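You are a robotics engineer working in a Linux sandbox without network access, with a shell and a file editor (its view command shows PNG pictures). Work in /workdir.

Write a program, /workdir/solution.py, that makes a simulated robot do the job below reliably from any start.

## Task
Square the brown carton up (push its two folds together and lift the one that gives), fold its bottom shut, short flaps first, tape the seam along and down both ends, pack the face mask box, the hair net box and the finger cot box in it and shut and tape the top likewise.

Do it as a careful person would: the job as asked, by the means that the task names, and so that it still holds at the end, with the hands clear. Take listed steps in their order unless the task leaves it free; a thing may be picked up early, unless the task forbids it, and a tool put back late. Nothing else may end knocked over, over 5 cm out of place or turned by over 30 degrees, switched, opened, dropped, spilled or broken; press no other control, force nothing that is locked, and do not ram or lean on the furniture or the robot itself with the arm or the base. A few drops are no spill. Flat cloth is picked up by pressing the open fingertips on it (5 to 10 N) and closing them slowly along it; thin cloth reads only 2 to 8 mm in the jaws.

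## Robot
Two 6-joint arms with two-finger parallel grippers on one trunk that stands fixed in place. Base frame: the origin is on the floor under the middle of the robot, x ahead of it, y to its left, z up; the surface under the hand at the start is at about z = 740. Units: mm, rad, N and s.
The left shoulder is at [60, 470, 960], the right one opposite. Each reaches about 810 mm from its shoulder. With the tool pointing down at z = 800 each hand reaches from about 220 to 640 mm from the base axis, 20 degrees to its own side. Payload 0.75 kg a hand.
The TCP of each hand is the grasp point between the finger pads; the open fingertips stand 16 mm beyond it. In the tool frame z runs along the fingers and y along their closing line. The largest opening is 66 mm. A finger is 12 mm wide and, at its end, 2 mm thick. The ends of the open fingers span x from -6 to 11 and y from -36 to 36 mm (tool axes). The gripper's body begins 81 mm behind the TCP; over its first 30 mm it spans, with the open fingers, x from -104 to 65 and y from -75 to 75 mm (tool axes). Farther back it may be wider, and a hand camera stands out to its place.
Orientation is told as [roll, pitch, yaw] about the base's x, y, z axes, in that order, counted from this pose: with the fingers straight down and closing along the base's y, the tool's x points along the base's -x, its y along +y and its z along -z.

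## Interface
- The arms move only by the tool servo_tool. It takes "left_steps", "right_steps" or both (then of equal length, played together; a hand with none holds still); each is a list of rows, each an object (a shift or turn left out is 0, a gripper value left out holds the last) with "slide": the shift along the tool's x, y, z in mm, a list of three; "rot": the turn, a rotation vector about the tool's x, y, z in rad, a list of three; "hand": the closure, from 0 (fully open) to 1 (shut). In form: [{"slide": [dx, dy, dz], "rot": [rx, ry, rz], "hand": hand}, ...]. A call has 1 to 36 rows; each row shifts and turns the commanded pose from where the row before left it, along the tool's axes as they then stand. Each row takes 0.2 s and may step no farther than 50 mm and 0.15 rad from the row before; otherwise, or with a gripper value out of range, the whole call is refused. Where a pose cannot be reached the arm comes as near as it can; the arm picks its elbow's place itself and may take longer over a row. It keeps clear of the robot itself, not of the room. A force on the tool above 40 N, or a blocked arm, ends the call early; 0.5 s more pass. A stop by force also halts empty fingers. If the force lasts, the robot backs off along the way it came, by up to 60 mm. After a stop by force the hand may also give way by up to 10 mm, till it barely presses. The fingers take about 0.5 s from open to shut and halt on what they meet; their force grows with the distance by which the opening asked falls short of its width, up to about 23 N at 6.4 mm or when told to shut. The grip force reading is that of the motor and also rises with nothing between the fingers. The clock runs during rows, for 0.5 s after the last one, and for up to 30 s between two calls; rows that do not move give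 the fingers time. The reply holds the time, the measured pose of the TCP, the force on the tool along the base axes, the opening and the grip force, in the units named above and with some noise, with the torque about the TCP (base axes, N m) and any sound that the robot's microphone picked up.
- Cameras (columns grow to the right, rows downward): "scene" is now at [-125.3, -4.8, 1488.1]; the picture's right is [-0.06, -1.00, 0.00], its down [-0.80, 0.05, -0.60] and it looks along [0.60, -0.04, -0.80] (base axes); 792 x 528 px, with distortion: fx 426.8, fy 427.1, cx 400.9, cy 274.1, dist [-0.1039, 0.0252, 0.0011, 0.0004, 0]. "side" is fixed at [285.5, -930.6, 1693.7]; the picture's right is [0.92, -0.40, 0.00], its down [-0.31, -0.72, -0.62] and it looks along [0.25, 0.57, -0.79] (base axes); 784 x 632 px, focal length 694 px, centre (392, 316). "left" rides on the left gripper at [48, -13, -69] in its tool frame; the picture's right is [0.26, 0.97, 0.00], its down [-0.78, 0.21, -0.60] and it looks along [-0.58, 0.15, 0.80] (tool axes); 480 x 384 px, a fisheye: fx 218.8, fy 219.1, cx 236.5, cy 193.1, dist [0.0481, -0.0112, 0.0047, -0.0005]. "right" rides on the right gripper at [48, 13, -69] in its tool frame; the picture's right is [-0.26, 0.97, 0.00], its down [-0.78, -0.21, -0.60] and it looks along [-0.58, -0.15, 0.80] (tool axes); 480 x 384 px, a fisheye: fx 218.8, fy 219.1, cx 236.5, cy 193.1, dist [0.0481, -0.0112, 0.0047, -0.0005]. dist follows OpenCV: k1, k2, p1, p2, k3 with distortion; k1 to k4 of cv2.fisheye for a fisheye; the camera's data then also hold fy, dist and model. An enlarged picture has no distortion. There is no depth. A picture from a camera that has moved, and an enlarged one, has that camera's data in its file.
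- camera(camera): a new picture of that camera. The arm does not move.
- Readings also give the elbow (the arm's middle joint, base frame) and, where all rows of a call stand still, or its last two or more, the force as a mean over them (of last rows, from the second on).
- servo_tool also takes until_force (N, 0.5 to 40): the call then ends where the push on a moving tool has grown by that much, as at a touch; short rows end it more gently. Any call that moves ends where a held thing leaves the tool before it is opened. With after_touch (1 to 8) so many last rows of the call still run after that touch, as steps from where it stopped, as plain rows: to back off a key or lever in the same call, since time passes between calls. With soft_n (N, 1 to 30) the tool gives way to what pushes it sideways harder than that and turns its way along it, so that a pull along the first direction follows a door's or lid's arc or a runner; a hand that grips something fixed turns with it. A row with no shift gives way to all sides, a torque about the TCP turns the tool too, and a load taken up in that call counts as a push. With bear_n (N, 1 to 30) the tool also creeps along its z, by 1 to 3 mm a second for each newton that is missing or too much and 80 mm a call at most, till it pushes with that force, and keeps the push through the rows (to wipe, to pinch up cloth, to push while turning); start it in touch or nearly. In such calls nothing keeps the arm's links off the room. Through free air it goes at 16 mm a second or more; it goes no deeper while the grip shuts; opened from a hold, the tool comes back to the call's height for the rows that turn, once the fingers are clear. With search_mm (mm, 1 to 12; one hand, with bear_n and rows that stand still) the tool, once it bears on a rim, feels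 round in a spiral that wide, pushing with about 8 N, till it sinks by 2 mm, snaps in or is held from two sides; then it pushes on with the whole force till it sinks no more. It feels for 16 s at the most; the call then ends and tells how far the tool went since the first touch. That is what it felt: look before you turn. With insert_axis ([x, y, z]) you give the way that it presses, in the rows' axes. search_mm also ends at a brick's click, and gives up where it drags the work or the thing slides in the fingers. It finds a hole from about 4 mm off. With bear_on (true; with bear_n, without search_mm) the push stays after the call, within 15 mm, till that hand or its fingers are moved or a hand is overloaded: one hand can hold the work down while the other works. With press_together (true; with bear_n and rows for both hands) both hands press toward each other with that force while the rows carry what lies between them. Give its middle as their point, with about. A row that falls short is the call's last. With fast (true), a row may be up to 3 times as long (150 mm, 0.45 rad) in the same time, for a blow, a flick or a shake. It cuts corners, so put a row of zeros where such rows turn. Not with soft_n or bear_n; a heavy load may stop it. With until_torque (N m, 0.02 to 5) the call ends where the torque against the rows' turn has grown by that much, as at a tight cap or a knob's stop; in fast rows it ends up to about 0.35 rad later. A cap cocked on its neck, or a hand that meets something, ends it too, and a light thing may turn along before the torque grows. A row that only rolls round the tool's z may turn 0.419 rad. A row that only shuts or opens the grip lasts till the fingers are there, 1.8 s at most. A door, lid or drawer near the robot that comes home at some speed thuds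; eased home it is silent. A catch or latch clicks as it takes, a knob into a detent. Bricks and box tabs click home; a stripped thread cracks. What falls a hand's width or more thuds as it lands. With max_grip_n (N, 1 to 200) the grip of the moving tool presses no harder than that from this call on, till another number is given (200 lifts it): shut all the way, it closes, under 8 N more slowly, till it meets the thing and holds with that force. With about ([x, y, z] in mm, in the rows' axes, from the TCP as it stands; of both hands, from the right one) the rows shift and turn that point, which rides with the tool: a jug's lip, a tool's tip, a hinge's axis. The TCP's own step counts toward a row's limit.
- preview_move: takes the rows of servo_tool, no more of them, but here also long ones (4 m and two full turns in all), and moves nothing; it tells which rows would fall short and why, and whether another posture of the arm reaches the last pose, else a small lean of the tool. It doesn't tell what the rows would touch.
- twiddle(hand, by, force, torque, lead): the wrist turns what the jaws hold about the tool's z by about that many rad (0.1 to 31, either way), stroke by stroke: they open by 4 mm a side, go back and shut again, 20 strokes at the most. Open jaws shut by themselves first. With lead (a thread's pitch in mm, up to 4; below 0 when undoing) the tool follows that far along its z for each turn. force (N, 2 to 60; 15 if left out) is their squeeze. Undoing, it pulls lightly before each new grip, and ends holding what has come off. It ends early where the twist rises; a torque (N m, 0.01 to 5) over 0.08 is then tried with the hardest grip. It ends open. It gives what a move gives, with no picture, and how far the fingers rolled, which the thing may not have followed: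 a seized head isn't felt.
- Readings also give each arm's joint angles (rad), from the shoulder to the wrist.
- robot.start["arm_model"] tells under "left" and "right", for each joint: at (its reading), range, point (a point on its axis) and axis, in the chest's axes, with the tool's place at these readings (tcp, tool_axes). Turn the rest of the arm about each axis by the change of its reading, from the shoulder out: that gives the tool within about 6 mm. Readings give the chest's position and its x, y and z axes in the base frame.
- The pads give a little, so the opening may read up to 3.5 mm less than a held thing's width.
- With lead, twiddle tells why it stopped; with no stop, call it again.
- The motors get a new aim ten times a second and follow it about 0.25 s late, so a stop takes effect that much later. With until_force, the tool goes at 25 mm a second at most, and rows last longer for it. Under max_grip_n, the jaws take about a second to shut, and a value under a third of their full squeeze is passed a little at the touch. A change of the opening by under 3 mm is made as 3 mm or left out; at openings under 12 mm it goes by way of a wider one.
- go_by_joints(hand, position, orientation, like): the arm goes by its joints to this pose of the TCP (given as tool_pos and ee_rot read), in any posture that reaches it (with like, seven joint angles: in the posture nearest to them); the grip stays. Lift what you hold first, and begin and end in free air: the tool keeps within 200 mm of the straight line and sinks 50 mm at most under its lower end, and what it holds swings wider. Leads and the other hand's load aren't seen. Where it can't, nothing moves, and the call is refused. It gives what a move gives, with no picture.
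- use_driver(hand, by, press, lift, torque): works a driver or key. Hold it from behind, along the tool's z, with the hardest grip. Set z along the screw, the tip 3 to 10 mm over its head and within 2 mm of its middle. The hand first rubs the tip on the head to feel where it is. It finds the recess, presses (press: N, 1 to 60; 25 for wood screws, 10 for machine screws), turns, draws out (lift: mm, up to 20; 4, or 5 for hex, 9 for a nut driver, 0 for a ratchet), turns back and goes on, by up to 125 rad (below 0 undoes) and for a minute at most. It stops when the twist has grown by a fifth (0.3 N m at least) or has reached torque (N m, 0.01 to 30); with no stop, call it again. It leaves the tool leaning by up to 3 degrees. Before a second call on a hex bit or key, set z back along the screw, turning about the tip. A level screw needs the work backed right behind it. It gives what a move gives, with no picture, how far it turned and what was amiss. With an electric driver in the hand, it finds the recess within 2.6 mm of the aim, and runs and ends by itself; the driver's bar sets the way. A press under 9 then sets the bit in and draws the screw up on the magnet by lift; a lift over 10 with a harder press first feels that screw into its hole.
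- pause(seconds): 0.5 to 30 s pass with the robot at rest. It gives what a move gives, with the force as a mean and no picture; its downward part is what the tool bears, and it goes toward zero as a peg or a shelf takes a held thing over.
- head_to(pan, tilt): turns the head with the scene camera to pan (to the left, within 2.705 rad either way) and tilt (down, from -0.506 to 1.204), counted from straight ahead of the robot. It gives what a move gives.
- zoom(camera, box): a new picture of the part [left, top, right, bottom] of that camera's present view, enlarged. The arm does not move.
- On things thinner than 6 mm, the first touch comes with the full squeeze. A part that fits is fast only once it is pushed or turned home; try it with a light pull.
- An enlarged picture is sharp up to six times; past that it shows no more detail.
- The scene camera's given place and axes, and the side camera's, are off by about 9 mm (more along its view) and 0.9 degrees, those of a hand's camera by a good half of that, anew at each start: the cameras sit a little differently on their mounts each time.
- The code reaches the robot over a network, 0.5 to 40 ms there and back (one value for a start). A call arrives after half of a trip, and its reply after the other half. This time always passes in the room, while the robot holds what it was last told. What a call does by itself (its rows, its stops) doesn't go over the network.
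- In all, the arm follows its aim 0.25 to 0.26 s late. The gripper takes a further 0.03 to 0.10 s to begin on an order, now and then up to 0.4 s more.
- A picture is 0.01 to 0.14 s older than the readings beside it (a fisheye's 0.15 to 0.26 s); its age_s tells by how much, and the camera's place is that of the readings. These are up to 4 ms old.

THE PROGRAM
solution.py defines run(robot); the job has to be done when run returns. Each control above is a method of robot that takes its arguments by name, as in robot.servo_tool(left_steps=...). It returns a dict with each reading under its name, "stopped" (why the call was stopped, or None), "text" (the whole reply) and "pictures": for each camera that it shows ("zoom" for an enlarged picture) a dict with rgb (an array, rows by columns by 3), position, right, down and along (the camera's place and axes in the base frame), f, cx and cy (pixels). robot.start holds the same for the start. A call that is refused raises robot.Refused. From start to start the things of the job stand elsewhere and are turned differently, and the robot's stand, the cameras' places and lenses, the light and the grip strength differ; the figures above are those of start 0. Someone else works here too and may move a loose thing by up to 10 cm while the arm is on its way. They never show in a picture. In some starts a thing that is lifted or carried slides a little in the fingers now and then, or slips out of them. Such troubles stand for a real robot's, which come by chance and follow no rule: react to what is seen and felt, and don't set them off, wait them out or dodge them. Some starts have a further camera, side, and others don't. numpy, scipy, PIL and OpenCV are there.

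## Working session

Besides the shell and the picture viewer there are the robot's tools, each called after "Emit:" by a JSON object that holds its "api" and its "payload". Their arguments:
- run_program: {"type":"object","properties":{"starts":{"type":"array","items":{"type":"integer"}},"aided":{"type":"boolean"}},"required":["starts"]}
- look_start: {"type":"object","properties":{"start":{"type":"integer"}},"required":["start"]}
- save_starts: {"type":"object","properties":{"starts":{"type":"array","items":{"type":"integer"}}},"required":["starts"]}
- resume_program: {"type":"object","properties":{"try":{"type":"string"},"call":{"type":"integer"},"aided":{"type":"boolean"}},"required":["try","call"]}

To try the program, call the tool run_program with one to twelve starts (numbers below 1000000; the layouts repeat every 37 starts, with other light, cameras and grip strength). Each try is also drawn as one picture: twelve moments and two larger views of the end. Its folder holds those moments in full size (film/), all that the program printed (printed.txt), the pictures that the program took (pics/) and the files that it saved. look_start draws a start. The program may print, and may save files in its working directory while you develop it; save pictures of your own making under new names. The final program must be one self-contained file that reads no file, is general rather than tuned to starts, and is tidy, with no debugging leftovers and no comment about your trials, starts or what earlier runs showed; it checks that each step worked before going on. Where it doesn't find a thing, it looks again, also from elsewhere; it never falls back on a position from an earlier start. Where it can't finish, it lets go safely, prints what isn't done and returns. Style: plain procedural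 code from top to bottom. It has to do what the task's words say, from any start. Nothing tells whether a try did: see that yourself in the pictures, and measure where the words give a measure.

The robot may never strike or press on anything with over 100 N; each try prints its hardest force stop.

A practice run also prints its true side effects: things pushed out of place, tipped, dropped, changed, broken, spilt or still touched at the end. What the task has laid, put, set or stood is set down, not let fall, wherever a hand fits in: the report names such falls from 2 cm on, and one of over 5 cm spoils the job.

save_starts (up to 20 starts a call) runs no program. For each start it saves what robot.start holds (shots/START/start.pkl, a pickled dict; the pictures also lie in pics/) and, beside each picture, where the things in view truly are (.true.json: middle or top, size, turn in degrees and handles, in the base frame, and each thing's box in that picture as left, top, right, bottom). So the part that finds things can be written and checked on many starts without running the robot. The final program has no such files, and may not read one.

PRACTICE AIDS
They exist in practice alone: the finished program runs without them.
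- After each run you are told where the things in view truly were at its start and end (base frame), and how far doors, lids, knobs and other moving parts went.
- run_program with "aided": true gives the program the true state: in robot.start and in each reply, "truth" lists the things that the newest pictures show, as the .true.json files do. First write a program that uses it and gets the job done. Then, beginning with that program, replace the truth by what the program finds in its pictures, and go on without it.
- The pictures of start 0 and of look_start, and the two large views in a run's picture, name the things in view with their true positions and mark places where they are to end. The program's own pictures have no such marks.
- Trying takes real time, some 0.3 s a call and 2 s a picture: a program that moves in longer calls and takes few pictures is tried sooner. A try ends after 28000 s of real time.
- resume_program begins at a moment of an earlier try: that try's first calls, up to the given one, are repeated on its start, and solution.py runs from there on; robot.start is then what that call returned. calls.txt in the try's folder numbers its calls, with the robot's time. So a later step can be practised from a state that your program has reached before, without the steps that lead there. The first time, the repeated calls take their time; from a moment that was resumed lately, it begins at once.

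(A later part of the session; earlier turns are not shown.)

```bash
cd /workdir && cat dev/s2.py dev/s4.py
```

```text
# ---------------------------------------------------------------- shutting one end

def on_flap(c, e, n, deg, r, off=0):
    """A point on the flap of the wall that faces n, folded in by deg: r from its crease and off above its middle plane."""
    crease = c + n * 121.75 + Z * 47 if abs(n @ e) > 0.5 else c + n * 86.75 + Z * 51
    return crease + (Z * cos(deg) - n * sin(deg)) * r + (n * cos(deg) + Z * sin(deg)) * off


def swing_flap(hand, place, n, angles, newtons, most):
    """Pushes the flap of the wall that faces n through the angles, with more force where the hand lags behind."""
    for first, deg in zip(angles, angles[1:]):
        way = -n * cos(deg) - Z * sin(deg)
        go(hand, *[place(d) for d in np.linspace(first, deg, 3)], step=10, rest=1, push=way * newtons)
        for _ in range(4):
            behind = (aim(hand)[0] - pose(hand)[0]) @ way
            if behind < 5 or newtons >= most:
                break
            newtons = min(most, newtons + 0.25 * behind)
            go(hand, aim(hand), rest=1, push=way * newtons)
        newtons += 0.25 * min(behind, 0); note('swing %d %.1f lag %.0f' % (deg, newtons, behind))
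        if behind > 15:
            raise Failed('a flap does not fold')


def pinch_flap(hand):
    jaws(hand, 0, max_grip_n=200)
    if width(hand) < 1.3:
        raise Failed('a flap was missed')


def caging(c, e, h, tilt=0, opening=3.5):
    """The right hand astride the back flap, its inner fingertip h above the crease."""
    a, M = np.cross(Z, e), turn(e, tilt)
    return in_line('right', on_flap(c, e, a, 0, 0) + e * 62 + M @ (Z * h - a * (opening / 2 - 1.75)), M @ -a)


def fold_short_flaps(c, e, creased):
    """Folds both short flaps and leans the back flap over them. Ends with the right hand holding the back flap."""
    a = np.cross(Z, e)
    S['things']['carton'] = upright(c, e, (126, 90, 137))

    def right(deg, off):
        return tip(on_flap(c, e, e, deg, np.interp(deg, (0, 45), (62, 70)), off) - a * 52, turn(e, -22) @ lean(e, np.interp(deg, (0, 90), (30, 0))))

    def left(deg, off, across=-8):
        return reaching('left', on_flap(c, e, -e, deg, 56 + 8 * (across > 0), off) + a * across, 50)

    pinch = tip(on_flap(c, e, -a, 0, 61) - e * 60, lean(-e, 40))
    travel('left', backed(pinch, 70), grip=30)
    travel('right', shifted(right(0, 40), Z * 30), grip=0)
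    go('left', backed(pinch, 40))
    settle('left')
    go('left', pinch, step=10, rest=1)
    pinch_flap('left'); note('pinched', ['left'])
    go('right', right(0, 15))
    swing_flap('right', lambda deg: right(deg, 5), e, (0, 20, 50, 80, 108), 4, 9)
    go('right', *[right(d, 8) for d in (85, 65, 45)], step=20, push=NOTHING)
    go('right', (vec(*right(45, 8)[0][:2], caging(c, e, 102)[0][2]), lean(e, 0)), caging(c, e, 102), grip=30)
    settle('right')
    go('right', caging(c, e, 58), step=12, rest=1)
    pinch_flap('right'); note('back', ['right'])
    jaws('left', 40)
    go('left', backed(pinch, 80))
    if not creased:
        go('left', left(0, 45, 0), left(0, 30, 50), left(0, 15, 50), grip=0)
        swing_flap('left', lambda deg: left(deg, 5, 50), -e, (0, 20, 50, 78), 3.5, 9)
        go('left', *[left(d, 8, 50) for d in (60, 40, 25)], step=20, push=NOTHING)
    go('left', shifted(left(30, 25), Z * 30 * creased), grip=16)
    go('left', left(30, 10))
    go('left', *[left(d, 4) for d in np.linspace(40, 92, 7)], step=12, rest=2, push=-Z * 6); note('left', ['left'])
    go('right', caging(c, e, 58, 0, 24), grip=30, rest=2)
    go('right', caging(c, e, -6, 0, 24), step=8, rest=2, push=-Z * 4); note('cage', ['right'])
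    go('right', *[caging(c, e, -6, t, 24) for t in np.linspace(7, 56, 8)], spin=0.07, rest=1, push=-Z * 6); note('tilt', ['right'])
    go('left', left(80, 8), left(80, 15), shifted(left(80, 15), Z * 20), step=10, push=NOTHING)
    go('left', shifted(left(80, 15), Z * 90 - e * 120)); note('off')


def fold_long_flaps(c, e):
    """Brings the back flap down, then the front flap. Ends with the left fingers pressing on both."""
    a = np.cross(Z, e)

    def nip(deg, out=0):
        return tip(on_flap(c, e, a, deg, 62) - e * (101 + out), frame(e, x=a * sin(deg) - Z * cos(deg)))

    def leaving(r):
        return in_line('right', on_flap(c, e, a, 43, r, -4) + e * 62, turn(e, 36) @ -a)

    def press(deg, off):
        return tip(on_flap(c, e, a, deg, 54, off) + e * 5, lean(-a, 0))

    def front(deg, off):
        return reaching('left', on_flap(c + slid, e, -a, deg, np.interp(deg, (40, 90), (70, 62)), off) + a * 31 - e * 72, 50)

    travel('left', nip(43, 70), grip=44)
    go('left', nip(43, 35))
    settle('left')
    go('left', nip(43), step=10, rest=1)
    pinch_flap('left'); note('nip', ['left'])
    go('right', leaving(10), step=8, spin=0.08, push=NOTHING, grip=40)
    go('right', leaving(60), leaving(120), step=15); note('out')
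    go('left', *[nip(d) for d in (50, 60, 70, 78)], spin=0.08, rest=2); note('rolled', ['left'])
    S['things']['carton'] = upright(c, e, (126, 90, 80))
    S['things']['flap'] = upright(c - a * 87 + Z * 94, e, (120, 10, 46))
    travel('right', shifted(press(80, 10), Z * 70))
    go('right', press(80, 15))
    settle('right')
    go('right', press(80, 2), step=6, rest=1, push=-Z * 5); note('on', ['right'])
    jaws('left', 10)
    go('left', nip(78, 40), step=10)
    go('right', press(90, 2), step=6, rest=1, push=-Z * 17); note('down', ['right'])
    slid = (pose('right')[0] - aim('right')[0]) * vec(1, 1, 0)
    go('left', nip(60, 80))
    travel('left', shifted(front(0, 28), Z * 30 - e * 100), grip=60)
    go('left', shifted(front(0, 28), Z * 30 - e * 75), front(0, 28))
    go('left', front(0, 6), step=10)
    swing_flap('left', lambda deg: front(deg, 2), -a, (0, 12, 30, 50, 70, 86), 6.5, 13)
    go('left', front(90, 2), rest=2, push=-Z * 16); note('straddle', ['left'])
    go('right', shifted(press(90, 2), Z * 60), step=10, push=NOTHING); note('away')
    del S['things']['flap']
    S['things']['carton'] = upright(vec(*c[:2], TABLE), e, (126, 90, c[2] + 55 - TABLE))

# ---------------------------------------------------------------- turning over and packing

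def flipping_rolls(hand):
    """The right hand rolls the carton either way round, while it spins on the left fingertips."""
    if hand == 'left':
        return [lambda e, t: lean(-e, 82)]
    return [lambda e, t, way=way: turn(e, way * 180 * (1 - t)) @ lean(e, 99 - 18 * t) for way in (-1, 1)]


def flipping_stations(c, e, c2, e2):
    return turning_stations(vec(*c[:2], BOTTOM_UP - 24), e, vec(*c2[:2], UPRIGHT + 24), e2, 915)


def gun_rest():
    """A place for the gun, its present one if that will do, where it is not in the way of turning the carton over."""
    def cost(place):
        return np.linalg.norm(place_change(S['place']['tape gun'], place) * (1, 1, 2)) / 1500

    def merit(place):
        yield from gun_room(place)
        S['things'].update(gun_blocks(place))
        yield best_roll('right', flipping_rolls('right'), flipping_stations(*S['work'], *S['work'])[::2])[0] / 0.7
        yield min(slack('right', raising(place))[0], slack('right', laying(place, HANGING))[0]) / 0.2

    things = dict(S['things'])
    S['things']['carton'] = upright(S['work'][0] + Z * BOTTOM_UP, S['work'][1], (126, 90, 137))
    place = best_of([S['place']['tape gun']] + [vec(x, y, yaw) for x in range(400, 561, 20) for y in range(-680, -440, 20) for yaw in (0, 20)], cost, merit); plan_note('gun', place, cost, merit)
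    S['things'] = things
    return place


def flip():
    """Turns the carton on its taped bottom."""
    c2, e2 = S['work']
    withdraw(*HANDS)
    c, e, _, _ = find_standing(BOTTOM_UP, [90] * 4)
    S['things']['carton'] = upright(vec(*c[:2], TABLE), e, (126, 90, 190))
    move([aim('left')], [aim('right')], grip={'left': 0, 'right': 60})
    turn_over({h: flipping_rolls(h) for h in HANDS}, flipping_stations(c, e, c2, e2))
    S['things']['carton'], S['place']['carton'] = upright(vec(*c2[:2], UPRIGHT), e2, (126, 90, 140)), vec(*c2[:2], azimuth(e2))


def size_of(name):
    return S['size'].get(name, BOXES[name])


def hold_box(hand, name, centre, axes):
    """Notes where a box is in a hand's own frame; axes has its length, width and height as columns."""
    p, R = pose(hand)
    centre = centre + axes[:, 1] * ((p - centre) @ axes[:, 1])
    S['carried'], S['box'] = name, (R.T @ (centre - p), R.T @ axes)
    S['held'][hand] = np.array([np.r_[R.T @ (centre + axes[:, 0] * k * (BOXES[name][0] / 2 - 22) - p), 36] for k in (-1, 0, 1)])


def box_at(centre, axes):
    """The pose of the hand that has the box, for the box to be at a place."""
    R = axes @ S['box'][1].T
    return centre - R @ S['box'][0], R


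def in_carton(p):
    c, axes, half = S['things']['carton']
    return bool((np.abs(axes @ (p - c)) < half)[:2].all())


def box_grips(name, b, d):
    """The ways to grip a box, the best first: its ease, the hand, the level direction that the hand leans to, and by how much.
    The left hand leans outward on one end and leaves the other end to the right hand, which alone reaches into the carton."""
    def worth(comfort, hand, n, tilt):
        return comfort / 50 + (min(comfort, 0.12) * 5 + tilt / 50 if hand == 'left' else min(comfort, 0.5) * 3.1)

    grips = [('right', n, 0) for n in (d, -d)] + [('left', n, tilt) for tilt in (52, 46, 40) for n in (d, -d) if not in_carton(b)]
    if in_carton(b):
        grips = [g for g in grips if g[1] @ (b - S['things']['carton'][0]) >= 0]
    eases = [ease(g[0], [shifted(on_box(name, b, *g), Z * up) for up in (70, 0)], 66, ('table', 'back', 'tray', *BOXES) + ('carton',) * in_carton(b))[0] for g in grips]; say('grips', np.round(eases, 1))
    return [g for _, g in sorted(zip(eases, grips), key=lambda t: -worth(t[0], *t[1]))]


def on_box(name, b, hand, n, tilt):
    return b + n * (min(54 - tilt / 2, BOXES[name][0] / 2 - 17) if hand == 'left' else -28) + Z * 5, lean(n, tilt)


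def grasp(hand, name):
    """Shuts a hand gently on a box; the opening tells which side of it is up."""
    jaws(hand, 0, max_grip_n=10); bnote('gripped', name, hand)
    if not BOXES[name][2] - 6 < width(hand) < BOXES[name][1] + 5:
        raise Failed('the %s box was missed' % name)
    S['size'][name] = BOXES[name][[0, 1, 2] if width(hand) + 1 > BOXES[name][1:].mean() else [0, 2, 1]]


def pick_box(name):
    def hover(b, d):
        grip[:] = next(g for g in box_grips(name, b, d) if g[0] == hand)
        enter(hand, [shifted(on_box(name, b, *grip), Z * up) for up in (height, 0)], grip=66, rest=3)

    grip, (b, d) = [], find_box(name)
    hand, height = box_grips(name, b, d)[0][0], 200 if in_carton(b) else 70
    b, d = hovering((b, d), lambda **options: find_box(name, **options), hover, hand)
    n, axes = d * np.sign(d @ grip[1]), S['things'][name][1].T
    at = on_box(name, b, hand, n, grip[2])
    go(hand, shifted(at, Z * (height - 25)))
    settle(hand)
    go(hand, at, step=10, rest=1)
    settle(hand)
    grasp(hand, name)
    del S['things'][name]
    hold_box(hand, name, b, axes if n @ d > 0 else axes * (-1, -1, 1))
    go(hand, shifted(at, Z * (height + 10)), step=15); bnote('lifted', name, hand)


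def find_held_box(name, hand, pic):
    """Measures where a box is that a hand holds; returns its middle and axes."""
    def placed(x):
        return p + R @ S['box'][0] + axes @ x[:3], axes @ rotm(np.radians(x[3:]))

    def draw(x):
        return drawn(pic, [corners(slab(placed(x)[0], placed(x)[1].T, size_of(name) / 2))])

    p, R = pose(hand)
    axes = R @ S['box'][1]
    x, _, bad = fit(pic, box_in(pic, name, p[2] + 15), draw, np.zeros(6), (10, 3, 5, 2, 7, 2), (24, 24, 12, 6, 3)); held_note(name, pic, draw(x), x, bad, placed(x)[0])
    return placed(x * (bad < 0.6))


def hand_over(name):
    """Shows the box to the right hand, which takes it by its free end."""
    def taking(back):
        return centre + axes @ vec(-27 - back, 0, 6 + back * 0.65), axes @ lean(X, 0)

    centre, axes = vec(375, np.clip(S['things']['carton'][0][1] + 240, 20, 70), 965), turn(X, 18) @ level(Y)
    travel('left', box_at(centre, axes), pace=0.08)
    travel('right', (centre + axes @ vec(-72, 0, 88), axes @ turn(Y, -30) @ lean(X, 0)), grip=66)
    settle('left')
    drive({'right': [S['q']['right']] * 2})
    centre, axes = find_held_box(name, 'left', hand_look('right'))
    go('right', taking(40))
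    settle('right'); bnote('shown', name, 'left')
    go('right', taking(0), step=10, rest=1)
    settle('right')
    grasp('right', name)
    hold_box('right', name, centre, axes)
    unload('left')
    jaws('left', 66)
    go('left', backed(aim('left'), 110), step=20); bnote('taken', name, 'right')


def berth(name):
    """Where a box goes in the carton, along it and above its floor: the first one left, another on it if the flaps will shut, and one right."""
    taken = list(S['packed'].values())
    if not taken:
        return -52, 0
    first = size_of(next(iter(S['packed'])))[2]
    if not any(floor for _, floor in taken) and (first + size_of(name)[2] < 87 or len(taken) > 1):
        return -52, first
    return 63, 0


def find_open(**options):
    """The middle and the long direction of the upright, open carton."""
    c, e, _, _ = find_standing(UPRIGHT, [0] * 4, **options)
    S['things']['carton'] = upright(c, e, (126, 90, 140))
    return c, e


def stow(name, c, e):
    """Lowers the box in the right hand into the carton, lets go, and looks whether it lies there."""
    def at(s, z):
        return box_at(c + e * np.sign(along) * s + Z * (z + size_of(name)[2] / 2 - 45), level(e * np.sign(along)))

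    def hover(*carton):
        nonlocal c, e
        c, e = carton
        enter('right', [at(40, 215), at(abs(along), floor)], pace=0.08, rest=2)

    along, floor = berth(name)
    c, e = hovering((c, e), find_open, hover, free=['left'], within=12)
    go('right', at(40, 130), step=15)
    settle('right'); bnote('over', name, 'right')
    go('right', at(40, 100), at(abs(along), 90), at(abs(along), floor + 12), step=10); bnote('in', name, 'right')
    go('right', at(abs(along), floor - 3), step=4, rest=1); bnote('down', name, 'right')
    jaws('right', 66)
    unload('right')
    S['place'][name + ' box'] = vec(*(c + e * along)[:2], azimuth(e))
    go('right', at(abs(along), floor + 45), at(40, 130), at(40, 200), step=15, rest=2); bnote('left', name, 'right')
    pic, top = hand_look('right'), c + e * along + Z * (floor + size_of(name)[2] - 45)
    share = sampled(pic, box_in(pic, name, top[2]), top + table_grid(range(-15, 16, 5), range(-15, 16, 5), 0)).mean(); held_note(name, pic, drawn(pic, [corners(upright(top, e, (15, 15, 1)))]), vec(share * 100), 0, top)
    if share < 0.3:
        raise Failed('the %s box is not seen in the carton' % name)
    S['packed'][name] = along, floor


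def pack(name):
    """Takes a box from wherever it is, on the table or in a hand, and lays it in the carton."""
    check_hands()
    for h in HANDS[::-1]:
        if not holding(h):
            jaws(h, 66)
            withdraw(h)
    c, e = find_open(free=[h for h in HANDS if not holding(h)])
    if not any(map(holding, HANDS)):
        pick_box(name)
    if holding('left'):
        hand_over(name)
    stow(name, c, e)


def set_down(hand, name):
    """Lays the box in a hand on a free spot of the table."""
    def at(place, up):
        return box_at(vec(*place[:2], TABLE + size_of(name)[2] / 2 + up), level(heading(place[2])))

    def merit(place):
        yield 1 if on_table([vec(*place[:2], 0) - X * 70]) else -9
        yield ease(hand, [at(place, 120), at(place, 15)], 66, ('table',))[0]

    place = best_of([(x, y * SIDE[hand], yaw) for x in (350, 420, 490) for y in range(50, 700, 70) for yaw in range(0, 360, 45)], lambda place: 0, merit)
    enter(hand, [at(place, 120), at(place, -3)])
    go(hand, at(place, 20))
    go(hand, at(place, -3), step=4, rest=1)
    jaws(hand, 66)
    unload(hand)
```

```bash
cd /workdir && cat dev/s3.py
```

```text
# ---------------------------------------------------------------- the tape gun

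ROLLER, BALANCE, PIVOT, SPOT = vec(105, -57, 0), vec(-60, -12, 0), vec(0, 0, 8), vec(-110, -27, 1)
HANGING = vec(-128, -27, 1, -44, 0, 0)
GUN = vec(*[(29 * cos(d), 29 * sin(d), 0, 32) for d in range(0, 360, 60)], (60, -40, 0, 34), (105, -50, 0, 30), (-70, -27, 0, 19), (-170, -27, 0, 19))


def gun_in_hand(grip):
    """The gun's hub and axes in the tool's frame. A grip is the spot of the handle under the pads,
    the fingers' angle to the handle, and two angles of play."""
    axes = lean(-X, 90 - grip[3]).T @ turn(Z, grip[4]) @ turn(X, grip[5])
    return PIVOT - axes @ grip[:3], axes


def hold_gun(grip):
    hub, axes = gun_in_hand(grip)
    S['grip'], S['load']['right'], S['point']['right'] = grip, (0.45, hub + axes @ BALANCE), hub + axes @ ROLLER
    S['carried'], S['held']['right'] = 'tape gun', np.column_stack([hub + GUN[:, :3] @ axes.T, GUN[:, 3]])


def find_held_gun():
    """Measures how the gun sits in the right hand."""
    def placed(grip):
        hub, axes = gun_in_hand(grip)
        return p + R @ hub, R @ axes

    p, R = pose('right')
    pic, tried = look(around(gun_solids(*placed(S['grip'])), 50)), []
    for deg in (0, -12, 12, -26, 26):
        tried.append(fit(pic, gun_in(pic), lambda x: drawn(pic, gun_solids(*placed(x))), S['grip'] * (1, 0, 1, 1, 0, 0) + (0, -27, 0, deg, 0, 0),
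                         (10, 4, 4, 6, 1.2, 2), (48, 24, 12, 6, 3), lambda x: drawn(pic, gun_covers(*placed(x)))))
        if tried[-1][2] < 0.4:
            break
    grip, _, bad = min(tried, key=lambda t: t[2]); gun_note(pic, grip, bad, placed)
    if bad > 0.6:
        raise Failed('the tape gun cannot be seen in the hand')
    hold_gun(grip)


def over_gun(place, spot=SPOT, dip=0, tilt=5, slid=0):
    """The hand's pose, leaning back by tilt, when the gun points down by dip and its nose has slid back on the table."""
    hub, axes = lying_gun(place)
    nose = vec(117, 0, TABLE - hub[2])
    return tip(hub + axes @ (nose - X * slid + turn(Y, dip) @ (spot - nose)), lean(-heading(place[2]), tilt), PIVOT)


def raising(place):
    """The poses that raise the lying gun till it hangs nose down."""
    way = [over_gun(place, SPOT, dip, 5 + dip * 0.3, 1.2 * min(dip, 45)) for dip in (0, 15, 30, 45, 60, 75)]
    return way + [(way[-1][0] + Z * 50, R) for R in (way[-1][1], lean(-heading(place[2]), 52))]


def laying(place, grip):
    """The poses that stand the hanging gun on its nose and lower it on its side."""
    def at(dip, up=0):
        return shifted(over_gun(place, grip[:3], dip, 90 - dip - np.interp(dip, (0, 72), (88, grip[3]))), Z * up)

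    return [at(82, 80), at(72, 25)] + [at(dip) for dip in (72, 58, 45, 30, 15, 5)] + [at(0, -2)]


def gun_room(place):
    """Whether a place is on the table, and how far the gun would be from the other things there, as a merit."""
    hub, axes = lying_gun(place)
    yield 1 if on_table([hub + axes @ vec(*p, 0) for p in ((-110, -50), (0, -80), (120, -90), (60, 60))]) else -9
    B = np.column_stack([hub + GUN[:, :3] @ axes.T, GUN[:, 3]])
    yield gap_to(B, [block for name, block in S['things'].items() if 'gun' not in name and name != 'table']) / 25


def gun_ground(place, poses):
    """The nearest place to which the gun can slide from the given one, and where the arm is at ease in poses(ground)."""
    def cost(ground):
        return np.linalg.norm(place_change(place, ground) * (1, 1.3, 2.5)) / 600

    def merit(ground):
        yield from gun_room(ground)
        yield slack('right', poses(ground))[0] / 0.2
        yield 1 + min(0, slack('right', [over_gun(x) for x in np.linspace(place, ground, 7)])[0]) * 50
        yield 1 + min(min(gun_room(x)) for x in np.linspace(place, ground, 7)) - min(0, *gun_room(place))

    grounds = [vec(*place) + (x, y, yaw) for x in range(-150, 181, 30) for y in range(-180, 121, 30) for yaw in range(-165, 166, 15)]
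    ground = best_of(grounds, cost, merit); plan_note('ground', ground, cost, merit)
    return ground


def tip_gun():
    """Looks how the fallen gun lies; if it stands on its roll, takes its handle and tips it back on its side plate."""
    try:
        return find_gun(0.45, free=['right'])
    except Failed:
        x = locate('tape gun', lambda x: gun_solids(*standing_gun(x)), gun_in, covers=lambda x: gun_covers(*standing_gun(x)), free=['right'], most=0.5)
    (hub, axes), u = standing_gun(x), heading(x[2])
    edge = vec(*hub[:2], TABLE) - axes[:, 2] * 25
    S['things'].update({name: upright(hub, u, (60, 30, 55)) for name in gun_blocks(x)})
    way = [(edge + turn(u, deg) @ (hub + axes @ SPOT - edge), turn(u, deg) @ lean(-u, 15)) for deg in (0, 25, 50)]
    enter('right', [backed(way[0], 90)] + way, grip=66, rest=2)
    settle('right')
    go('right', way[0], step=10)
    jaws('right', 0, max_grip_n=200)
    go('right', *way[1:], spin=0.06)
    jaws('right', 66)
    go('right', backed(way[-1], 80), step=8)
    park('right')


def grip_gun():
    """Grips the handle of the lying gun lightly from above; returns where the gun lies."""
    def hover(hub, u):
        enter('right', [backed(over_gun(S['place']['tape gun']), mm) for mm in (90, 0)], grip=56, rest=2)

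    for _ in range(3):
        hovering(find_gun(free=['right']), find_gun, hover, 'right', ['right'])
        place = S['place']['tape gun']
        go('right', backed(over_gun(place), 45))
        settle('right')
        go('right', over_gun(place), step=10, rest=1)
        settle('right')
        jaws('right', 0, max_grip_n=8); note('gripped', ['right'])
        if 15 < width('right') < 28:
            for name in gun_blocks(place):
                del S['things'][name]
            S.setdefault('home', place)
            return place
        leave_gun(place)
    raise Failed('the tape gun was missed')


def slide_gun(start, goal, spot=SPOT):
    """Slides the gripped gun along the table."""
    change = place_change(start, goal)
    if np.abs(change).max() > 1:
        way = [shifted(over_gun(start + change * t, spot), Z * 3) for t in np.linspace(0, 1, 7)]
        go('right', *way, over_gun(goal, spot), step=12, spin=0.06, rest=2, grip=0, max_grip_n=200); note('slid', ['right'])


def leave_gun(place):
    jaws('right', 56)
    go('right', backed(aim('right'), 90), step=15)
    S['things'].update(gun_blocks(place))
    S['place']['tape gun'] = vec(*place)


def take_gun():
    """Lifts the gun by its handle so lightly that it swings nose down, then grips it hard."""
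    place = grip_gun()
    ground = gun_ground(place, raising)
    slide_gun(place, ground)
    if np.abs(ground - place).max() > 1:
        leave_gun(ground)
        ground = grip_gun()
    way = raising(ground)
    hold_gun(vec(*SPOT, 40, 0, 0))
    go('right', *way[1:-2], step=12)
    hold_gun(HANGING)
    go('right', *way[-2:], step=12, spin=0.06, rest=2)
    jaws('right', 0, max_grip_n=200); note('hard', ['right'])
    find_held_gun()


def put_gun(place):
    """Lays the gun on its side and slides it to a place, again if a look shows that it doesn't lie there."""
    ground = gun_ground(place, lambda ground: laying(ground, S['grip']))
    enter('right', laying(ground, S['grip']), pace=0.06, rest=2)
    find_held_gun()
    way = laying(ground, S['grip'])
    go('right', *way[:2], step=20, spin=0.08)
    go('right', way[2], step=6); note('nose', ['right'])
    unload('right')
    go('right', *way[3:-1], step=12, spin=0.08)
    go('right', way[-1], step=5, rest=2); note('laid', ['right'])
    slide_gun(ground, place, S['grip'][:3])
    for _ in range(3):
        leave_gun(place)
        park('right')
        find_gun()
        if np.linalg.norm(place_change(S['place']['tape gun'], place) * (1, 1, 2)) < 25:
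            return
        slide_gun(grip_gun(), place)
    leave_gun(place)


# ---------------------------------------------------------------- taping

def gun_at(c, e, s, h, dip):
    """The right hand's pose with the roller s along the seam and h above it, the handle leaning ahead by dip."""
    u, w = -Z * cos(dip) - e * sin(dip), np.cross(Z, e)
    G = np.column_stack([u, np.cross(w, u), w])
    hub, axes = gun_in_hand(S['grip'])
    return c + e * s + w * (S['aside'] - 3 * cos(dip)) + Z * (52.75 + h) - G @ (ROLLER + axes.T @ hub), G @ axes.T


def carry_gun(c, e, *stations, step=25):
    go('right', *[gun_at(c, e, *s) for s in stations], step=step, spin=0.08, rest=2)


def stroke(c, e, start, end, dip, push, rips):
    """Rolls tape from start to end; again, harder and a little to either side, until it is heard to rip off the roll."""
    way, off, aside = unit(end - start), -unit(vec(push @ e, push[2])) * 26, S['aside']
    for more, shift in ((1, 0), (1.2, -8), (1.2, 8), (1.4, 0), (1.3, -20), (1.3, 20)):
        S['aside'], S['heard'] = np.clip(aside + shift, -22, 22), []
        go('right', gun_at(c, e, *(start + off), dip), step=12, rest=1)
        settle('right', within=3); gnote(c, e, start + off)
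        go('right', gun_at(c, e, *start, dip), step=6, rest=2, push=push * more); gnote(c, e, start)
        go('right', gun_at(c, e, *end, dip), step=4, rest=1)
        last = end + way * np.clip(lag('right') @ (e * way[0] + Z * way[1]), 0, 20)
        go('right', gun_at(c, e, *last, dip), step=4, rest=1); gnote(c, e, end)
        laid = ' '.join(S['heard']).count('rip')
        go('right', gun_at(c, e, *(last + off), dip), step=8, push=NOTHING)
        if laid >= rips:
            return
    S['aside'] = aside
    raise Failed('the tape does not stick')


def brace(c, e):
    """Presses the left fingertips on the back flap, clear of the gun's way, so that the carton doesn't slide."""
    a = np.cross(Z, e)
    at = tip(c - e * 80 + a * 65 + Z * 55, lean(-e * cos(40) + a * sin(40), 52))
    travel('left', shifted(at, Z * 30), grip=24)
    settle('left')
    go('left', at, step=6, rest=2, push=-Z * 21); note('brace', ['left'])


def back_up(c, e):
    """Stands the left fingertips against the left wall, so that the carton doesn't give way to a push on the right one."""
    at = tip(c - e * 123 + Z * 22, lean(-e, 65))
    travel('left', shifted(at, -e * 35), grip=64)
    settle('left')
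    go('left', at, step=6, rest=1); note('backing', ['left'])


def let_up():
    go('left', shifted(aim('left'), Z * 35), step=8, push=NOTHING)


def tack(c, e):
    """Joins the long flaps by a short strip, so that the left hand can leave the seam."""
    enter('right', [gun_at(c, e, *s) for s in ((200, 70, 25), (-35, 55, 45), (95, 4, 45))], pace=0.06)
    carry_gun(c, e, (-35, 55, 45))
    find_held_gun()
    stroke(c, e, vec(-40, 4), vec(85, 4), 45, -Z * 5, 3)
    S['tacked'] = True


def lay_strip(c, e):
    """Lays one strip up the left wall, along the seam and down the right wall."""
    enter('right', [gun_at(c, e, *s) for s in ((60, 130, 30), (-100, 70, 0), (-165, -30, -8))], pace=0.06, rest=2)
    find_held_gun()
    let_up()
    brace(c, e)
    carry_gun(c, e, (-100, 70, 0), (-165, 45, -8), (-165, -34, -8), step=20)
    stroke(c, e, vec(-124, -33), vec(-124, 3), -8, e * 9, 2)
    carry_gun(c, e, (-155, 0, -8), (-150, 34, 0), step=12)
    stroke(c, e, vec(-104, 11), vec(118, 11), 10, -Z * 5, 6)
    carry_gun(c, e, (130, 42, 30), (145, 42, 84), step=20)
    let_up()
    back_up(c, e)
    find_held_gun()
    carry_gun(c, e, (160, 25, 84), step=12)
    stroke(c, e, vec(133, -6), vec(133, -42), 84, -e * 10, 2)
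    carry_gun(c, e, (240, -10, 50), (260, 40, 20), step=20)
    go('left', backed(aim('left'), 50), step=12)


def tape_seen(pic, start, along, across, length):
    """Whether a picture shows tape all along a line on the carton: its tint differs from that of the card on either side."""
    P = start + np.arange(4, length, 2)[:, None, None] * along + np.arange(-64, 65, 2)[:, None] * across
    colour = cv2.blur(np.log(sampled(pic, pic['smooth'], P) + 5), (1, 7))
    colour -= 0.7 * colour.mean(2, keepdims=True)
    middle, sides = np.median(colour[:, 25:40], 1), [np.median(colour[:, k:k + 10], 1) for k in (0, 55)]
    unlike = np.min([np.linalg.norm(middle - side, axis=1) for side in sides], axis=0); tape_note(pic, P[::2, ::2], unlike * 10)
    return unlike.min() > 0.04


def is_taped(z):
    """Looks whether tape lies along the seam and down both end walls."""
    park(*HANDS)
    c, e, _, _ = find_standing(z, [90] * 4)
    a, top = np.cross(Z, e), c + Z * 53
    seen = [tape_seen(look(corners(upright(top, e, (130, 95, 5)))), top - e * 120, e, a, 236)]
    for h in HANDS:
        n = -e * SIDE[h]
        travel(h, tip(top + n * 225 + Z * 50, lean(n, 55)), grip=66, rest=3)
        seen.append(tape_seen(hand_look(h), top + n * 123.5 - Z * 4, -Z, a, 46))
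    return all(seen)


def tape(z, rest, aside):
    """Tapes the shut end, on which the left hand presses till it is tacked, and lays the gun down."""
    if not S['tacked']:
        go('left', aim('left'), rest=1, push=-Z * 16)
    check_hands()
    if holding('right'):
        go('right', shifted(aim('right'), Z * 70), step=12, push=NOTHING)
        put_gun(S[rest])
    withdraw('right')
    if 'tape gun' in S['fallen']:
        tip_gun()
    c, e, _, _ = find_standing(z, [90] * 4, free=['right'])
    S['things']['carton'], S['aside'] = upright(vec(*c[:2], TABLE), e, (126, 90, z + 55 - TABLE)), aside
    take_gun()
    if not S['tacked']:
        tack(c, e)
    lay_strip(c, e)
    put_gun(S[rest])
    if not is_taped(z):
        raise Failed('the tape does not lie along the seam and down both ends')
```

```bash
cd /workdir && for s in 49 54 63; do echo "== $s"; grep -n -i -B3 -A2 'AGAIN' runs/093_start$s/notes.txt | cut -c1-220 | head -40; done; cat tools/jl.py
```

```text
== 49
148-450 SEEN face mask box left [464 62 -72 3 0 0] bad0.05 d0.6 err[4. -7.]
149-454 gripped b[461 69 765] in[-10 1 17] c[377 -187 792] yaw-66 sh8 F[-4 2 3] w51
150-455 lifted b[460 70 843] in[-9 -1 16] c[377 -187 792] yaw-66 sh8 F[4 -4 -4] w51
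151:456 AGAIN a move was refused: it found no way there; nothing moved
152-460 SEEN carton [377 -192 -67 92 2 1 0 2] bad0.05 d0.4 c[377 -187 792] yaw-66 sh88 B90/-/90/90 T1/0/1/0
153-468 HELD face mask [0 0 0 0 -1 0] bad0.06 err[4. -7. -1.]
== 54
36-158 touch 1.8 c[337 -304 747] yaw-96 sh2 B0/-0/0/0 T-0/-/0/0
37-163 pressed z8.7 c[328 -286 747] yaw-99 sh2 B0/-0/0/0 T-0/-/0/0 | l p[331 -125 770] e[-44 -35 14] r4.9 F[-2 4 1] w0 | r p[332 -462 772] e[-3 14 -1] r2.2 F[0 -4 -1] w66
38-164 lifted c[328 -284 754] yaw-99 sh2 B0/-0/0/0 T-0/-/0/0 | l p[331 -125 770] e[-44 -35 14] r5.0 F[-4 4 1] w0 | r p[331 -460 788] e[-4 16 -1] r2.4 F[-1 -1 -4] w66
39:166 AGAIN the carton does not open
40-172 SEEN carton [341 -283 -99 0] bad0.04 d0.3 c[328 -285 749] yaw-99 sh2 B-/-0/-/0 T-/-/-/0
41-172 PLAN square [350 -300 -96 65] cost0.33 [1. 0.3 0.3 1. 1. 1. 1. 1. ]
== 63
144-grips [-9. -9. -0.1 1. 0.2 1. 0.1 1. ]
145-427 SEEN face mask box left [444 120 -100 4 0 0] bad0.06 d0.6 err[1. 2.]
146-STOP 435 stopped in row 2 (left hand): the force on the tool passed its limit at 40 N (the readings are from after the stop); the commanded pose is now the measured one
147:435 AGAIN a move was stopped: stopped in row 2 (left hand): the force on the tool passed its limit at 40 N (the readings are from after the stop); the commanded pose is now the measured one
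148-443 SEEN carton [376 -194 -67 92 0 1 0 2] bad0.02 d0.6 c[375 -198 792] yaw-67 sh88 B-/90/-/- T-/0/-/0
149-445 SEEN face mask box [447 120 -102 3 0 0] bad0.01 d0.7 err[1. 3.]
"""jl.py RUN first last hand: joints per call"""
import sys,pickle,glob,numpy as np
np.set_printoptions(suppress=True,precision=2,linewidth=200)
run=glob.glob('/workdir/runs/'+sys.argv[1]+'*')[0]; a,b,h=int(sys.argv[2]),int(sys.argv[3]),sys.argv[4]
C={int(l.split()[0]):l.split()[-1] for l in open(run+'/calls.txt')}
for l in pickle.load(open(run+'/log.pkl','rb')):
    r=l[0]; s=pickle.loads(l[2]); n=s['n']
    if a<=n<=b and 'left_tool_pos' in r:
        print(n,C.get(n),'q',np.delete(r[h+'_joint angles'],2),'aim',s['q'][h],'p',np.round(r[h+'_tool_pos']),'F',np.round(r[h+'_wrist_force']),'w',r[h+'_grip_width'],[x[x.find('(row'):][:200] for x in r['text'].split('\n') if 'out of reach' in x] or '')
```

```bash
cd /workdir && sed -n 1,50p runs/093_start54/notes.txt | cut -c1-230; python3 tools/jl.py 093_start54 150 166 left
```

```text
0 MARK 0
12 SEEN carton wide [385 -350 -75 -3] bad0.29 d0.7 c[412 -347 747] yaw-75 sh2 B-/-0/0/0 T-/-/-/0
48 SEEN carton [385 -350 -75 -4] bad0.31 d0.7 c[412 -347 747] yaw-75 sh2 B-/-0/0/0 T-/-/-/0
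48 CAL 15 / 15 rms0.49 scene [21.1 -6.8 -2.1 0.8 -0.9 0.4] L [-0.7 0.4 0.2 1.3 -3.7 -2.1] R [-1.7 -0. -0.3 4.4 -2.7 1.4]
52 SEEN tape gun wide [460 -641 20] bad0.35 d0.4 err[14. 5.]
56 SEEN face mask box wide [477 -43 3 4 0 0] bad0.02 d0.8 err[14. 2.]
60 SEEN hair net box wide [472 45 3 4 0 0] bad0.02 d0.8 err[14. 2.]
64 SEEN finger cot box wide [468 132 3 4 0 0] bad0.02 d0.7 err[15. 3.]
65 SEEN tray [469 45 3] bad0.47 d0.5
66 PLAN work [375 -275 -68] cost0.84 [1. 0.9 1. ]
68 SEEN carton [424 -344 -75 0] bad0.02 d0.5 c[412 -347 747] yaw-75 sh2 B-/-0/0/0 T-/-/-/0
68 PLAN square [350 -300 -96 65] cost0.37 [1. 0.3 0.3 1. 1. 1. 1. 1. ]
71 SEEN carton [424 -344 -75 0] bad0.02 d0.4 c[411 -347 747] yaw-75 sh2 B0/-0/0/0 T0/-/0/0
81 SEEN carton [359 -307 -86 0] bad0.02 d0.4 c[346 -309 748] yaw-85 sh2 B-/-0/-/0 T-/-/-/0
81 PLAN square [350 -300 -96 65] cost0.33 [1. 0.3 0.3 1. 1. 1. 1. 1. ]
85 SEEN carton [359 -307 -86 0] bad0.03 d0.5 c[346 -310 747] yaw-85 sh2 B0/-0/0/0 T-0/-/0/0
97 SEEN carton [350 -301 -96 0] bad0.13 d0.3 c[338 -304 748] yaw-96 sh2 B-/-0/-/0 T-/-/-/0
97 PLAN square [350 -301 -96 65] cost0.20 [1. 0.4 0.3 1. 1. 1. 1. 1. ]
99 SEEN carton [350 -301 -96 0] bad0.13 d0.3 c[338 -304 748] yaw-96 sh2 B-/-0/-/0 T-/-/-/0
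135 SEEN carton [350 -301 -96 0] bad0.13 d0.3 c[338 -304 748] yaw-96 sh2 B-/-0/-/0 T-/-/-/0
135 CAL 30 / 30 rms0.48 scene [21.1 -6.4 -3.6 0.7 -1. 0.4] L [-0.8 0.3 0.3 1.4 -3.8 -2. ] R [-1.7 0. -0.4 4.5 -2.7 1.3]
137 SEEN tape gun [461 -642 20] bad0.35 d0.4 err[15. 5.]
139 SEEN face mask box [498 -38 8 4 0 0] bad0.03 d0.8 err[13. 1.]
141 SEEN hair net box [486 49 8 4 0 0] bad0.02 d0.8 err[14. 1.]
143 SEEN finger cot box [474 135 8 4 0 0] bad0.02 d0.8 err[14. 2.]
144 SEEN tray [483 50 8] bad0.29 d0.8
145 PLAN work [335 -205 -71] cost0.27 [1. 1. 0.9]
147 SEEN carton [351 -302 -96 0] bad0.13 d0.3 c[338 -304 748] yaw-96 sh2 B-/-0/-/0 T-/-/-/0
147 PLAN square [351 -302 -96 65] cost0.20 [1. 0.4 0.3 1. 1. 1. 1. 1. ]
147 PLAN gun [460 -660 20] cost0.01 [1. 1. 1. 1.]
147 MARK 1
149 SEEN carton [351 -302 -96 0] bad0.13 d0.3 c[338 -304 748] yaw-96 sh2 B-/-0/-/0 T-/-/-/0
149 PLAN square [351 -302 -96 65] cost0.20 [1. 0.4 0.3 1. 1. 1. 1. 1. ]
151 SEEN carton [351 -302 -96 0] bad0.13 d0.3 c[338 -304 748] yaw-96 sh2 B-/-0/-/0 T-/-/-/0
155 SEEN carton [351 -302 -96 0] bad0.10 d0.3 c[337 -304 747] yaw-96 sh2 B0/-0/0/0 T-0/-/0/0
158 touch 1.8 c[337 -304 747] yaw-96 sh2 B0/-0/0/0 T-0/-/0/0
163 pressed z8.7 c[328 -286 747] yaw-99 sh2 B0/-0/0/0 T-0/-/0/0 | l p[331 -125 770] e[-44 -35 14] r4.9 F[-2 4 1] w0 | r p[332 -462 772] e[-3 14 -1] r2.2 F[0 -4 -1] w66
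164 lifted c[328 -284 754] yaw-99 sh2 B0/-0/0/0 T-0/-/0/0 | l p[331 -125 770] e[-44 -35 14] r5.0 F[-4 4 1] w0 | r p[331 -460 788] e[-4 16 -1] r2.4 F[-1 -1 -4] w66
166 AGAIN the carton does not open
172 SEEN carton [341 -283 -99 0] bad0.04 d0.3 c[328 -285 749] yaw-99 sh2 B-/-0/-/0 T-/-/-/0
172 PLAN square [350 -300 -96 65] cost0.33 [1. 0.3 0.3 1. 1. 1. 1. 1. ]
175 SEEN carton [341 -283 -99 0] bad0.04 d0.4 c[328 -285 747] yaw-99 sh2 B0/-0/0/0 T-0/-/0/0
185 SEEN carton [348 -296 -99 0] bad0.09 d0.3 c[336 -298 749] yaw-99 sh2 B-/-0/-/0 T-/-/-/0
185 PLAN square [350 -300 -96 65] cost0.32 [1. 0.3 0.3 1. 1. 1. 1. 1. ]
189 SEEN carton [348 -296 -99 0] bad0.11 d0.4 c[335 -298 747] yaw-98 sh2 B0/-0/0/0 T-0/-/0/0
201 SEEN carton [350 -299 -97 0] bad0.12 d0.3 c[337 -301 748] yaw-96 sh2 B-/0/-/0 T-/-/-/0
201 PLAN square [350 -299 -97 65] cost0.19 [1. 0.3 0.3 1. 1. 1. 1. 1. ]
203 SEEN carton [350 -299 -97 0] bad0.12 d0.3 c[337 -301 748] yaw-96 sh2 B-/0/-/0 T-/-/-/0
207 SEEN carton [350 -299 -97 0] bad0.08 d0.3 c[337 -301 747] yaw-97 sh2 B0/0/0/0 T-0/-/0/0
210 touch 1.8 c[337 -301 747] yaw-97 sh2 B0/0/0/0 T-0/-/0/0
152 servo_tool q [0.97 0.98 0.89 0.31 1.03 0.74] aim [0.96 0.99 0.9  0.33 0.96 0.71] p [368. -72. 804.] F [-5.  8.  1.] w 0.0 
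153 servo_tool q [0.97 0.98 0.88 0.31 1.03 0.74] aim [0.96 0.99 0.9  0.33 0.96 0.71] p [368. -73. 804.] F [-5.  7.  1.] w 0.0 
156 servo_tool q [0.97 0.98 0.88 0.31 1.03 0.74] aim [0.96 0.99 0.9  0.33 0.96 0.71] p [368. -73. 804.] F [-5.  7.  0.] w 0.0 
157 servo_tool q [0.97 0.99 0.88 0.31 1.03 0.74] aim [0.96 0.99 0.9  0.33 0.96 0.71] p [368. -73. 804.] F [-4.  6.  1.] w 0.0 
158 servo_tool q [0.97 0.99 0.88 0.31 1.03 0.74] aim [0.96 0.99 0.9  0.33 0.96 0.71] p [368. -73. 804.] F [-4.  6.  2.] w 0.0 
159 servo_tool q [0.97 1.   0.9  0.32 0.98 0.72] aim [0.96 1.02 0.91 0.34 0.92 0.69] p [366. -72. 786.] F [ 1. -0.  3.] w 0.0 
160 servo_tool q [0.98 1.04 0.89 0.32 0.96 0.72] aim [0.96 1.06 0.9  0.35 0.89 0.68] p [366. -73. 765.] F [-4.  6.  2.] w 0.0 
161 servo_tool q [0.98 1.07 0.88 0.32 0.95 0.72] aim [0.97 1.07 0.88 0.35 0.89 0.68] p [365. -73. 756.] F [-5.  8.  1.] w 0.0 
162 servo_tool q [0.99 1.1  0.81 0.31 0.99 0.74] aim [0.98 1.11 0.8  0.33 0.92 0.71] p [364. -82. 756.] F [-5.  9.  3.] w 0.0 
163 servo_tool q [1.07 1.1  0.78 0.33 0.97 0.75] aim [0.98 1.11 0.8  0.33 0.92 0.71] p [ 319. -119.  770.] F [-2.  4.  1.] w 0.0 
164 servo_tool q [1.07 1.1  0.78 0.33 0.97 0.75] aim [0.98 1.11 0.8  0.33 0.92 0.71] p [ 319. -119.  770.] F [-4.  4.  1.] w 0.0 
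165 servo_tool q [0.99 1.1  0.78 0.31 0.99 0.75] aim [0.98 1.11 0.8  0.33 0.92 0.71] p [362. -89. 763.] F [ 1. -2.  2.] w 0.0 
166 servo_tool q [0.98 0.98 0.87 0.3  1.05 0.76] aim [0.97 0.97 0.87 0.32 0.99 0.73] p [362. -75. 810.] F [ 5. -8. -2.] w 0.0 
```

```bash
cd /workdir && python3 tools/jl.py 093_start63 424 440 left; sed -n 140,156p runs/093_start63/notes.txt | cut -c1-200; python3 tools/jl.py 093_start49 452 466 left; sed -n 452,468p runs/093_start49/calls.txt
```

```text
426 servo_tool q [ 0.38  0.64  1.69  1.17  0.99 -2.13] aim [ 0.38  0.65  1.66  1.14  1.01 -2.12] p [450. 150. 836.] F [-5.  3.  3.] w 65.8 
428 servo_tool q [ 0.38  0.69  1.69  1.2   0.97 -2.19] aim [ 0.38  0.7   1.66  1.18  0.99 -2.17] p [450. 150. 813.] F [-4.  2.  2.] w 65.8 
429 servo_tool q [ 0.38  0.69  1.67  1.2   0.96 -2.18] aim [ 0.38  0.7   1.66  1.18  0.99 -2.17] p [455. 146. 816.] F [-4.  2.  2.] w 65.8 
430 servo_tool q [ 0.38  0.69  1.67  1.2   0.96 -2.17] aim [ 0.38  0.7   1.66  1.18  0.99 -2.17] p [455. 146. 816.] F [-3.  2.  2.] w 65.8 
431 servo_tool q [ 0.38  0.69  1.67  1.2   0.96 -2.17] aim [ 0.38  0.7   1.66  1.18  0.99 -2.17] p [454. 146. 816.] F [1. 1. 0.] w 65.8 
432 servo_tool q [ 0.38  0.7   1.67  1.2   0.96 -2.17] aim [ 0.38  0.7   1.66  1.18  0.99 -2.17] p [453. 146. 815.] F [ 1. -0.  2.] w 65.8 
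433 servo_tool q [ 0.38  0.77  1.65  1.26  0.96 -2.28] aim [ 0.38  0.81  1.64  1.23  0.96 -2.27] p [456. 144. 791.] F [-12.   8.  22.] w 64.3 
434 servo_tool q [ 0.38  0.77  1.65  1.26  0.95 -2.29] aim [ 0.38  0.81  1.64  1.23  0.96 -2.27] p [458. 143. 791.] F [-12.  11.  30.] w 63.8 
435 servo_tool q [ 0.38  0.77  1.64  1.26  0.95 -2.28] aim [ 0.38  0.81  1.64  1.23  0.96 -2.27] p [458. 142. 792.] F [-3.  2.  4.] w 65.5 
436 servo_tool q [ 0.38  0.77  1.64  1.26  0.95 -2.28] aim [ 0.38  0.77  1.63  1.24  0.98 -2.28] p [458. 142. 792.] F [-2.  2.  4.] w 65.5 
437 servo_tool q [ 0.38  0.77  1.64  1.26  0.95 -2.28] aim [ 0.38  0.77  1.63  1.24  0.98 -2.28] p [459. 141. 793.] F [ 0.  1. -3.] w 65.8 
438 servo_tool q [ 0.38  0.77  1.64  1.26  0.95 -2.28] aim [ 0.38  0.77  1.63  1.24  0.98 -2.28] p [459. 141. 793.] F [ 0.  0. -3.] w 65.8 
439 servo_tool q [ 0.28  0.66  1.69  1.18  1.04 -2.26] aim [ 0.28  0.67  1.69  1.15  1.07 -2.25] p [469. 188. 833.] F [ 5. -1. -3.] w 65.8 
440 servo_tool q [-0.32 -0.23  1.76  0.04  1.57 -0.01] aim [-0.31 -0.21  1.74 -0.    1.6   0.  ] p [ 344.  556. 1077.] F [4. 0. 2.] w 65.8 
413 MARK 6
423 SEEN carton [376 -194 -67 92 0 1 0 2] bad0.02 d0.5 c[375 -198 792] yaw-67 sh88 B-/90/-/- T-/0/-/0
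425 SEEN face mask box [444 121 -101 3 0 0] bad0.01 d0.7 err[1. 3.]
grips [-9. -9. -0.1 1. 0.2 1. 0.1 1. ]
grips [-9. -9. -0.1 1. 0.2 1. 0.1 1. ]
427 SEEN face mask box left [444 120 -100 4 0 0] bad0.06 d0.6 err[1. 2.]
STOP 435 stopped in row 2 (left hand): the force on the tool passed its limit at 40 N (the readings are from after the stop); the commanded pose is now the measured one
435 AGAIN a move was stopped: stopped in row 2 (left hand): the force on the tool passed its limit at 40 N (the readings are from after the stop); the commanded pose is now the measured one
443 SEEN carton [376 -194 -67 92 0 1 0 2] bad0.02 d0.6 c[375 -198 792] yaw-67 sh88 B-/90/-/- T-/0/-/0
445 SEEN face mask box [447 120 -102 3 0 0] bad0.01 d0.7 err[1. 3.]
grips [-9. -9. -0. 1. 0.2 1. 0.1 1. ]
grips [-9. -9. -0. 1. 0.2 1. 0.1 1. ]
447 SEEN face mask box left [447 119 -102 4 0 0] bad0.05 d0.6 err[1. 2.]
457 gripped b[457 114 765] in[3 -1 34] c[375 -198 792] yaw-67 sh8 F[2 -3 31] w51
458 lifted b[445 123 818] in[3 0 35] c[375 -198 792] yaw-67 sh8 F[-1 0 -3] w51
466 HELD face mask [-1 0 -1 0 3 -1] bad0.11 err[-0. 2. -1.]
469 shown b[375 44 967] in[4 0 34] c[375 -198 792] yaw-67 sh8 F[1 0 -2] w51
452 servo_tool q [ 0.58  0.74  1.8  -1.26 -0.49  0.72] aim [ 0.59  0.75  1.79 -1.25 -0.54  0.75] p [463. 100. 766.] F [-3.  3.  3.] w 65.7 
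453 servo_tool q [ 0.58  0.74  1.79 -1.27 -0.49  0.72] aim [ 0.59  0.75  1.79 -1.25 -0.54  0.75] p [463.  99. 764.] F [-4.  3.  3.] w 65.7 
454 servo_tool q [ 0.58  0.75  1.79 -1.28 -0.49  0.73] aim [ 0.59  0.75  1.79 -1.25 -0.54  0.75] p [463.  99. 764.] F [-4.  2.  3.] w 50.7 
455 servo_tool q [ 0.58  0.55  1.82 -1.58 -0.46  1.08] aim [ 0.59  0.55  1.82 -1.56 -0.51  1.1 ] p [465.  99. 843.] F [ 4. -4. -4.] w 50.7 
456 servo_tool q [ 0.61  0.49  1.78 -1.11 -0.15  0.58] aim [ 0.62  0.49  1.77 -1.09 -0.19  0.62] p [524. 116. 887.] F [ 1. -1. -2.] w 50.7 
457 servo_tool q [ 0.61  0.49  1.78 -1.1  -0.15  0.58] aim [ 0.62  0.49  1.77 -1.09 -0.19  0.62] p [524. 116. 888.] F [ 2. -0. -1.] w 50.7 
458 servo_tool q [ 0.61  0.49  1.78 -1.1  -0.15  0.58] aim [ 0.62  0.49  1.77 -1.09 -0.19  0.62] p [524. 116. 888.] F [ 1.  1. -2.] w 50.7 
461 servo_tool q [ 0.61  0.49  1.78 -1.1  -0.15  0.58] aim [ 0.62  0.49  1.77 -1.09 -0.19  0.62] p [524. 115. 889.] F [ 2.  0. -2.] w 50.7 
462 go_by_joints q [ 0.64  0.43  1.72 -0.54  0.23 -0.01] aim [ 0.62  0.49  1.77 -1.09 -0.19  0.62] p [531. 146. 905.] F [ 1.  1. -4.] w 50.7 
463 servo_tool q [ 0.72  0.28  1.61  0.53  0.97 -1.14] aim [ 0.73  0.28  1.6   0.55  0.93 -1.1 ] p [371.  86. 966.] F [ 0.  0. -4.] w 50.7 
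464 servo_tool q [ 0.72  0.28  1.61  0.54  0.97 -1.14] aim [ 0.73  0.28  1.6   0.55  0.93 -1.1 ] p [370.  84. 968.] F [ 1. -0. -3.] w 50.7 
465 servo_tool q [ 0.72  0.28  1.6   0.53  0.98 -1.13] aim [ 0.73  0.28  1.6   0.55  0.93 -1.1 ] p [371.  84. 972.] F [ 0.  0. -3.] w 50.7 
466 servo_tool q [ 0.72  0.27  1.6   0.53  0.98 -1.13] aim [ 0.73  0.28  1.6   0.55  0.93 -1.1 ] p [370.  83. 976.] F [ 1. -0. -3.] w 50.7 
452 729.0 s servo_tool
453 730.0 s servo_tool
454 731.7 s servo_tool
455 733.5 s servo_tool
456 735.1 s servo_tool
457 736.9 s servo_tool
458 737.6 s servo_tool
459 737.6 s zoom
460 737.8 s zoom
461 738.8 s servo_tool
462 740.1 s go_by_joints
463 742.7 s servo_tool
464 746.5 s servo_tool
465 747.5 s servo_tool
466 748.5 s servo_tool
467 749.4 s servo_tool
468 749.4 s camera
```

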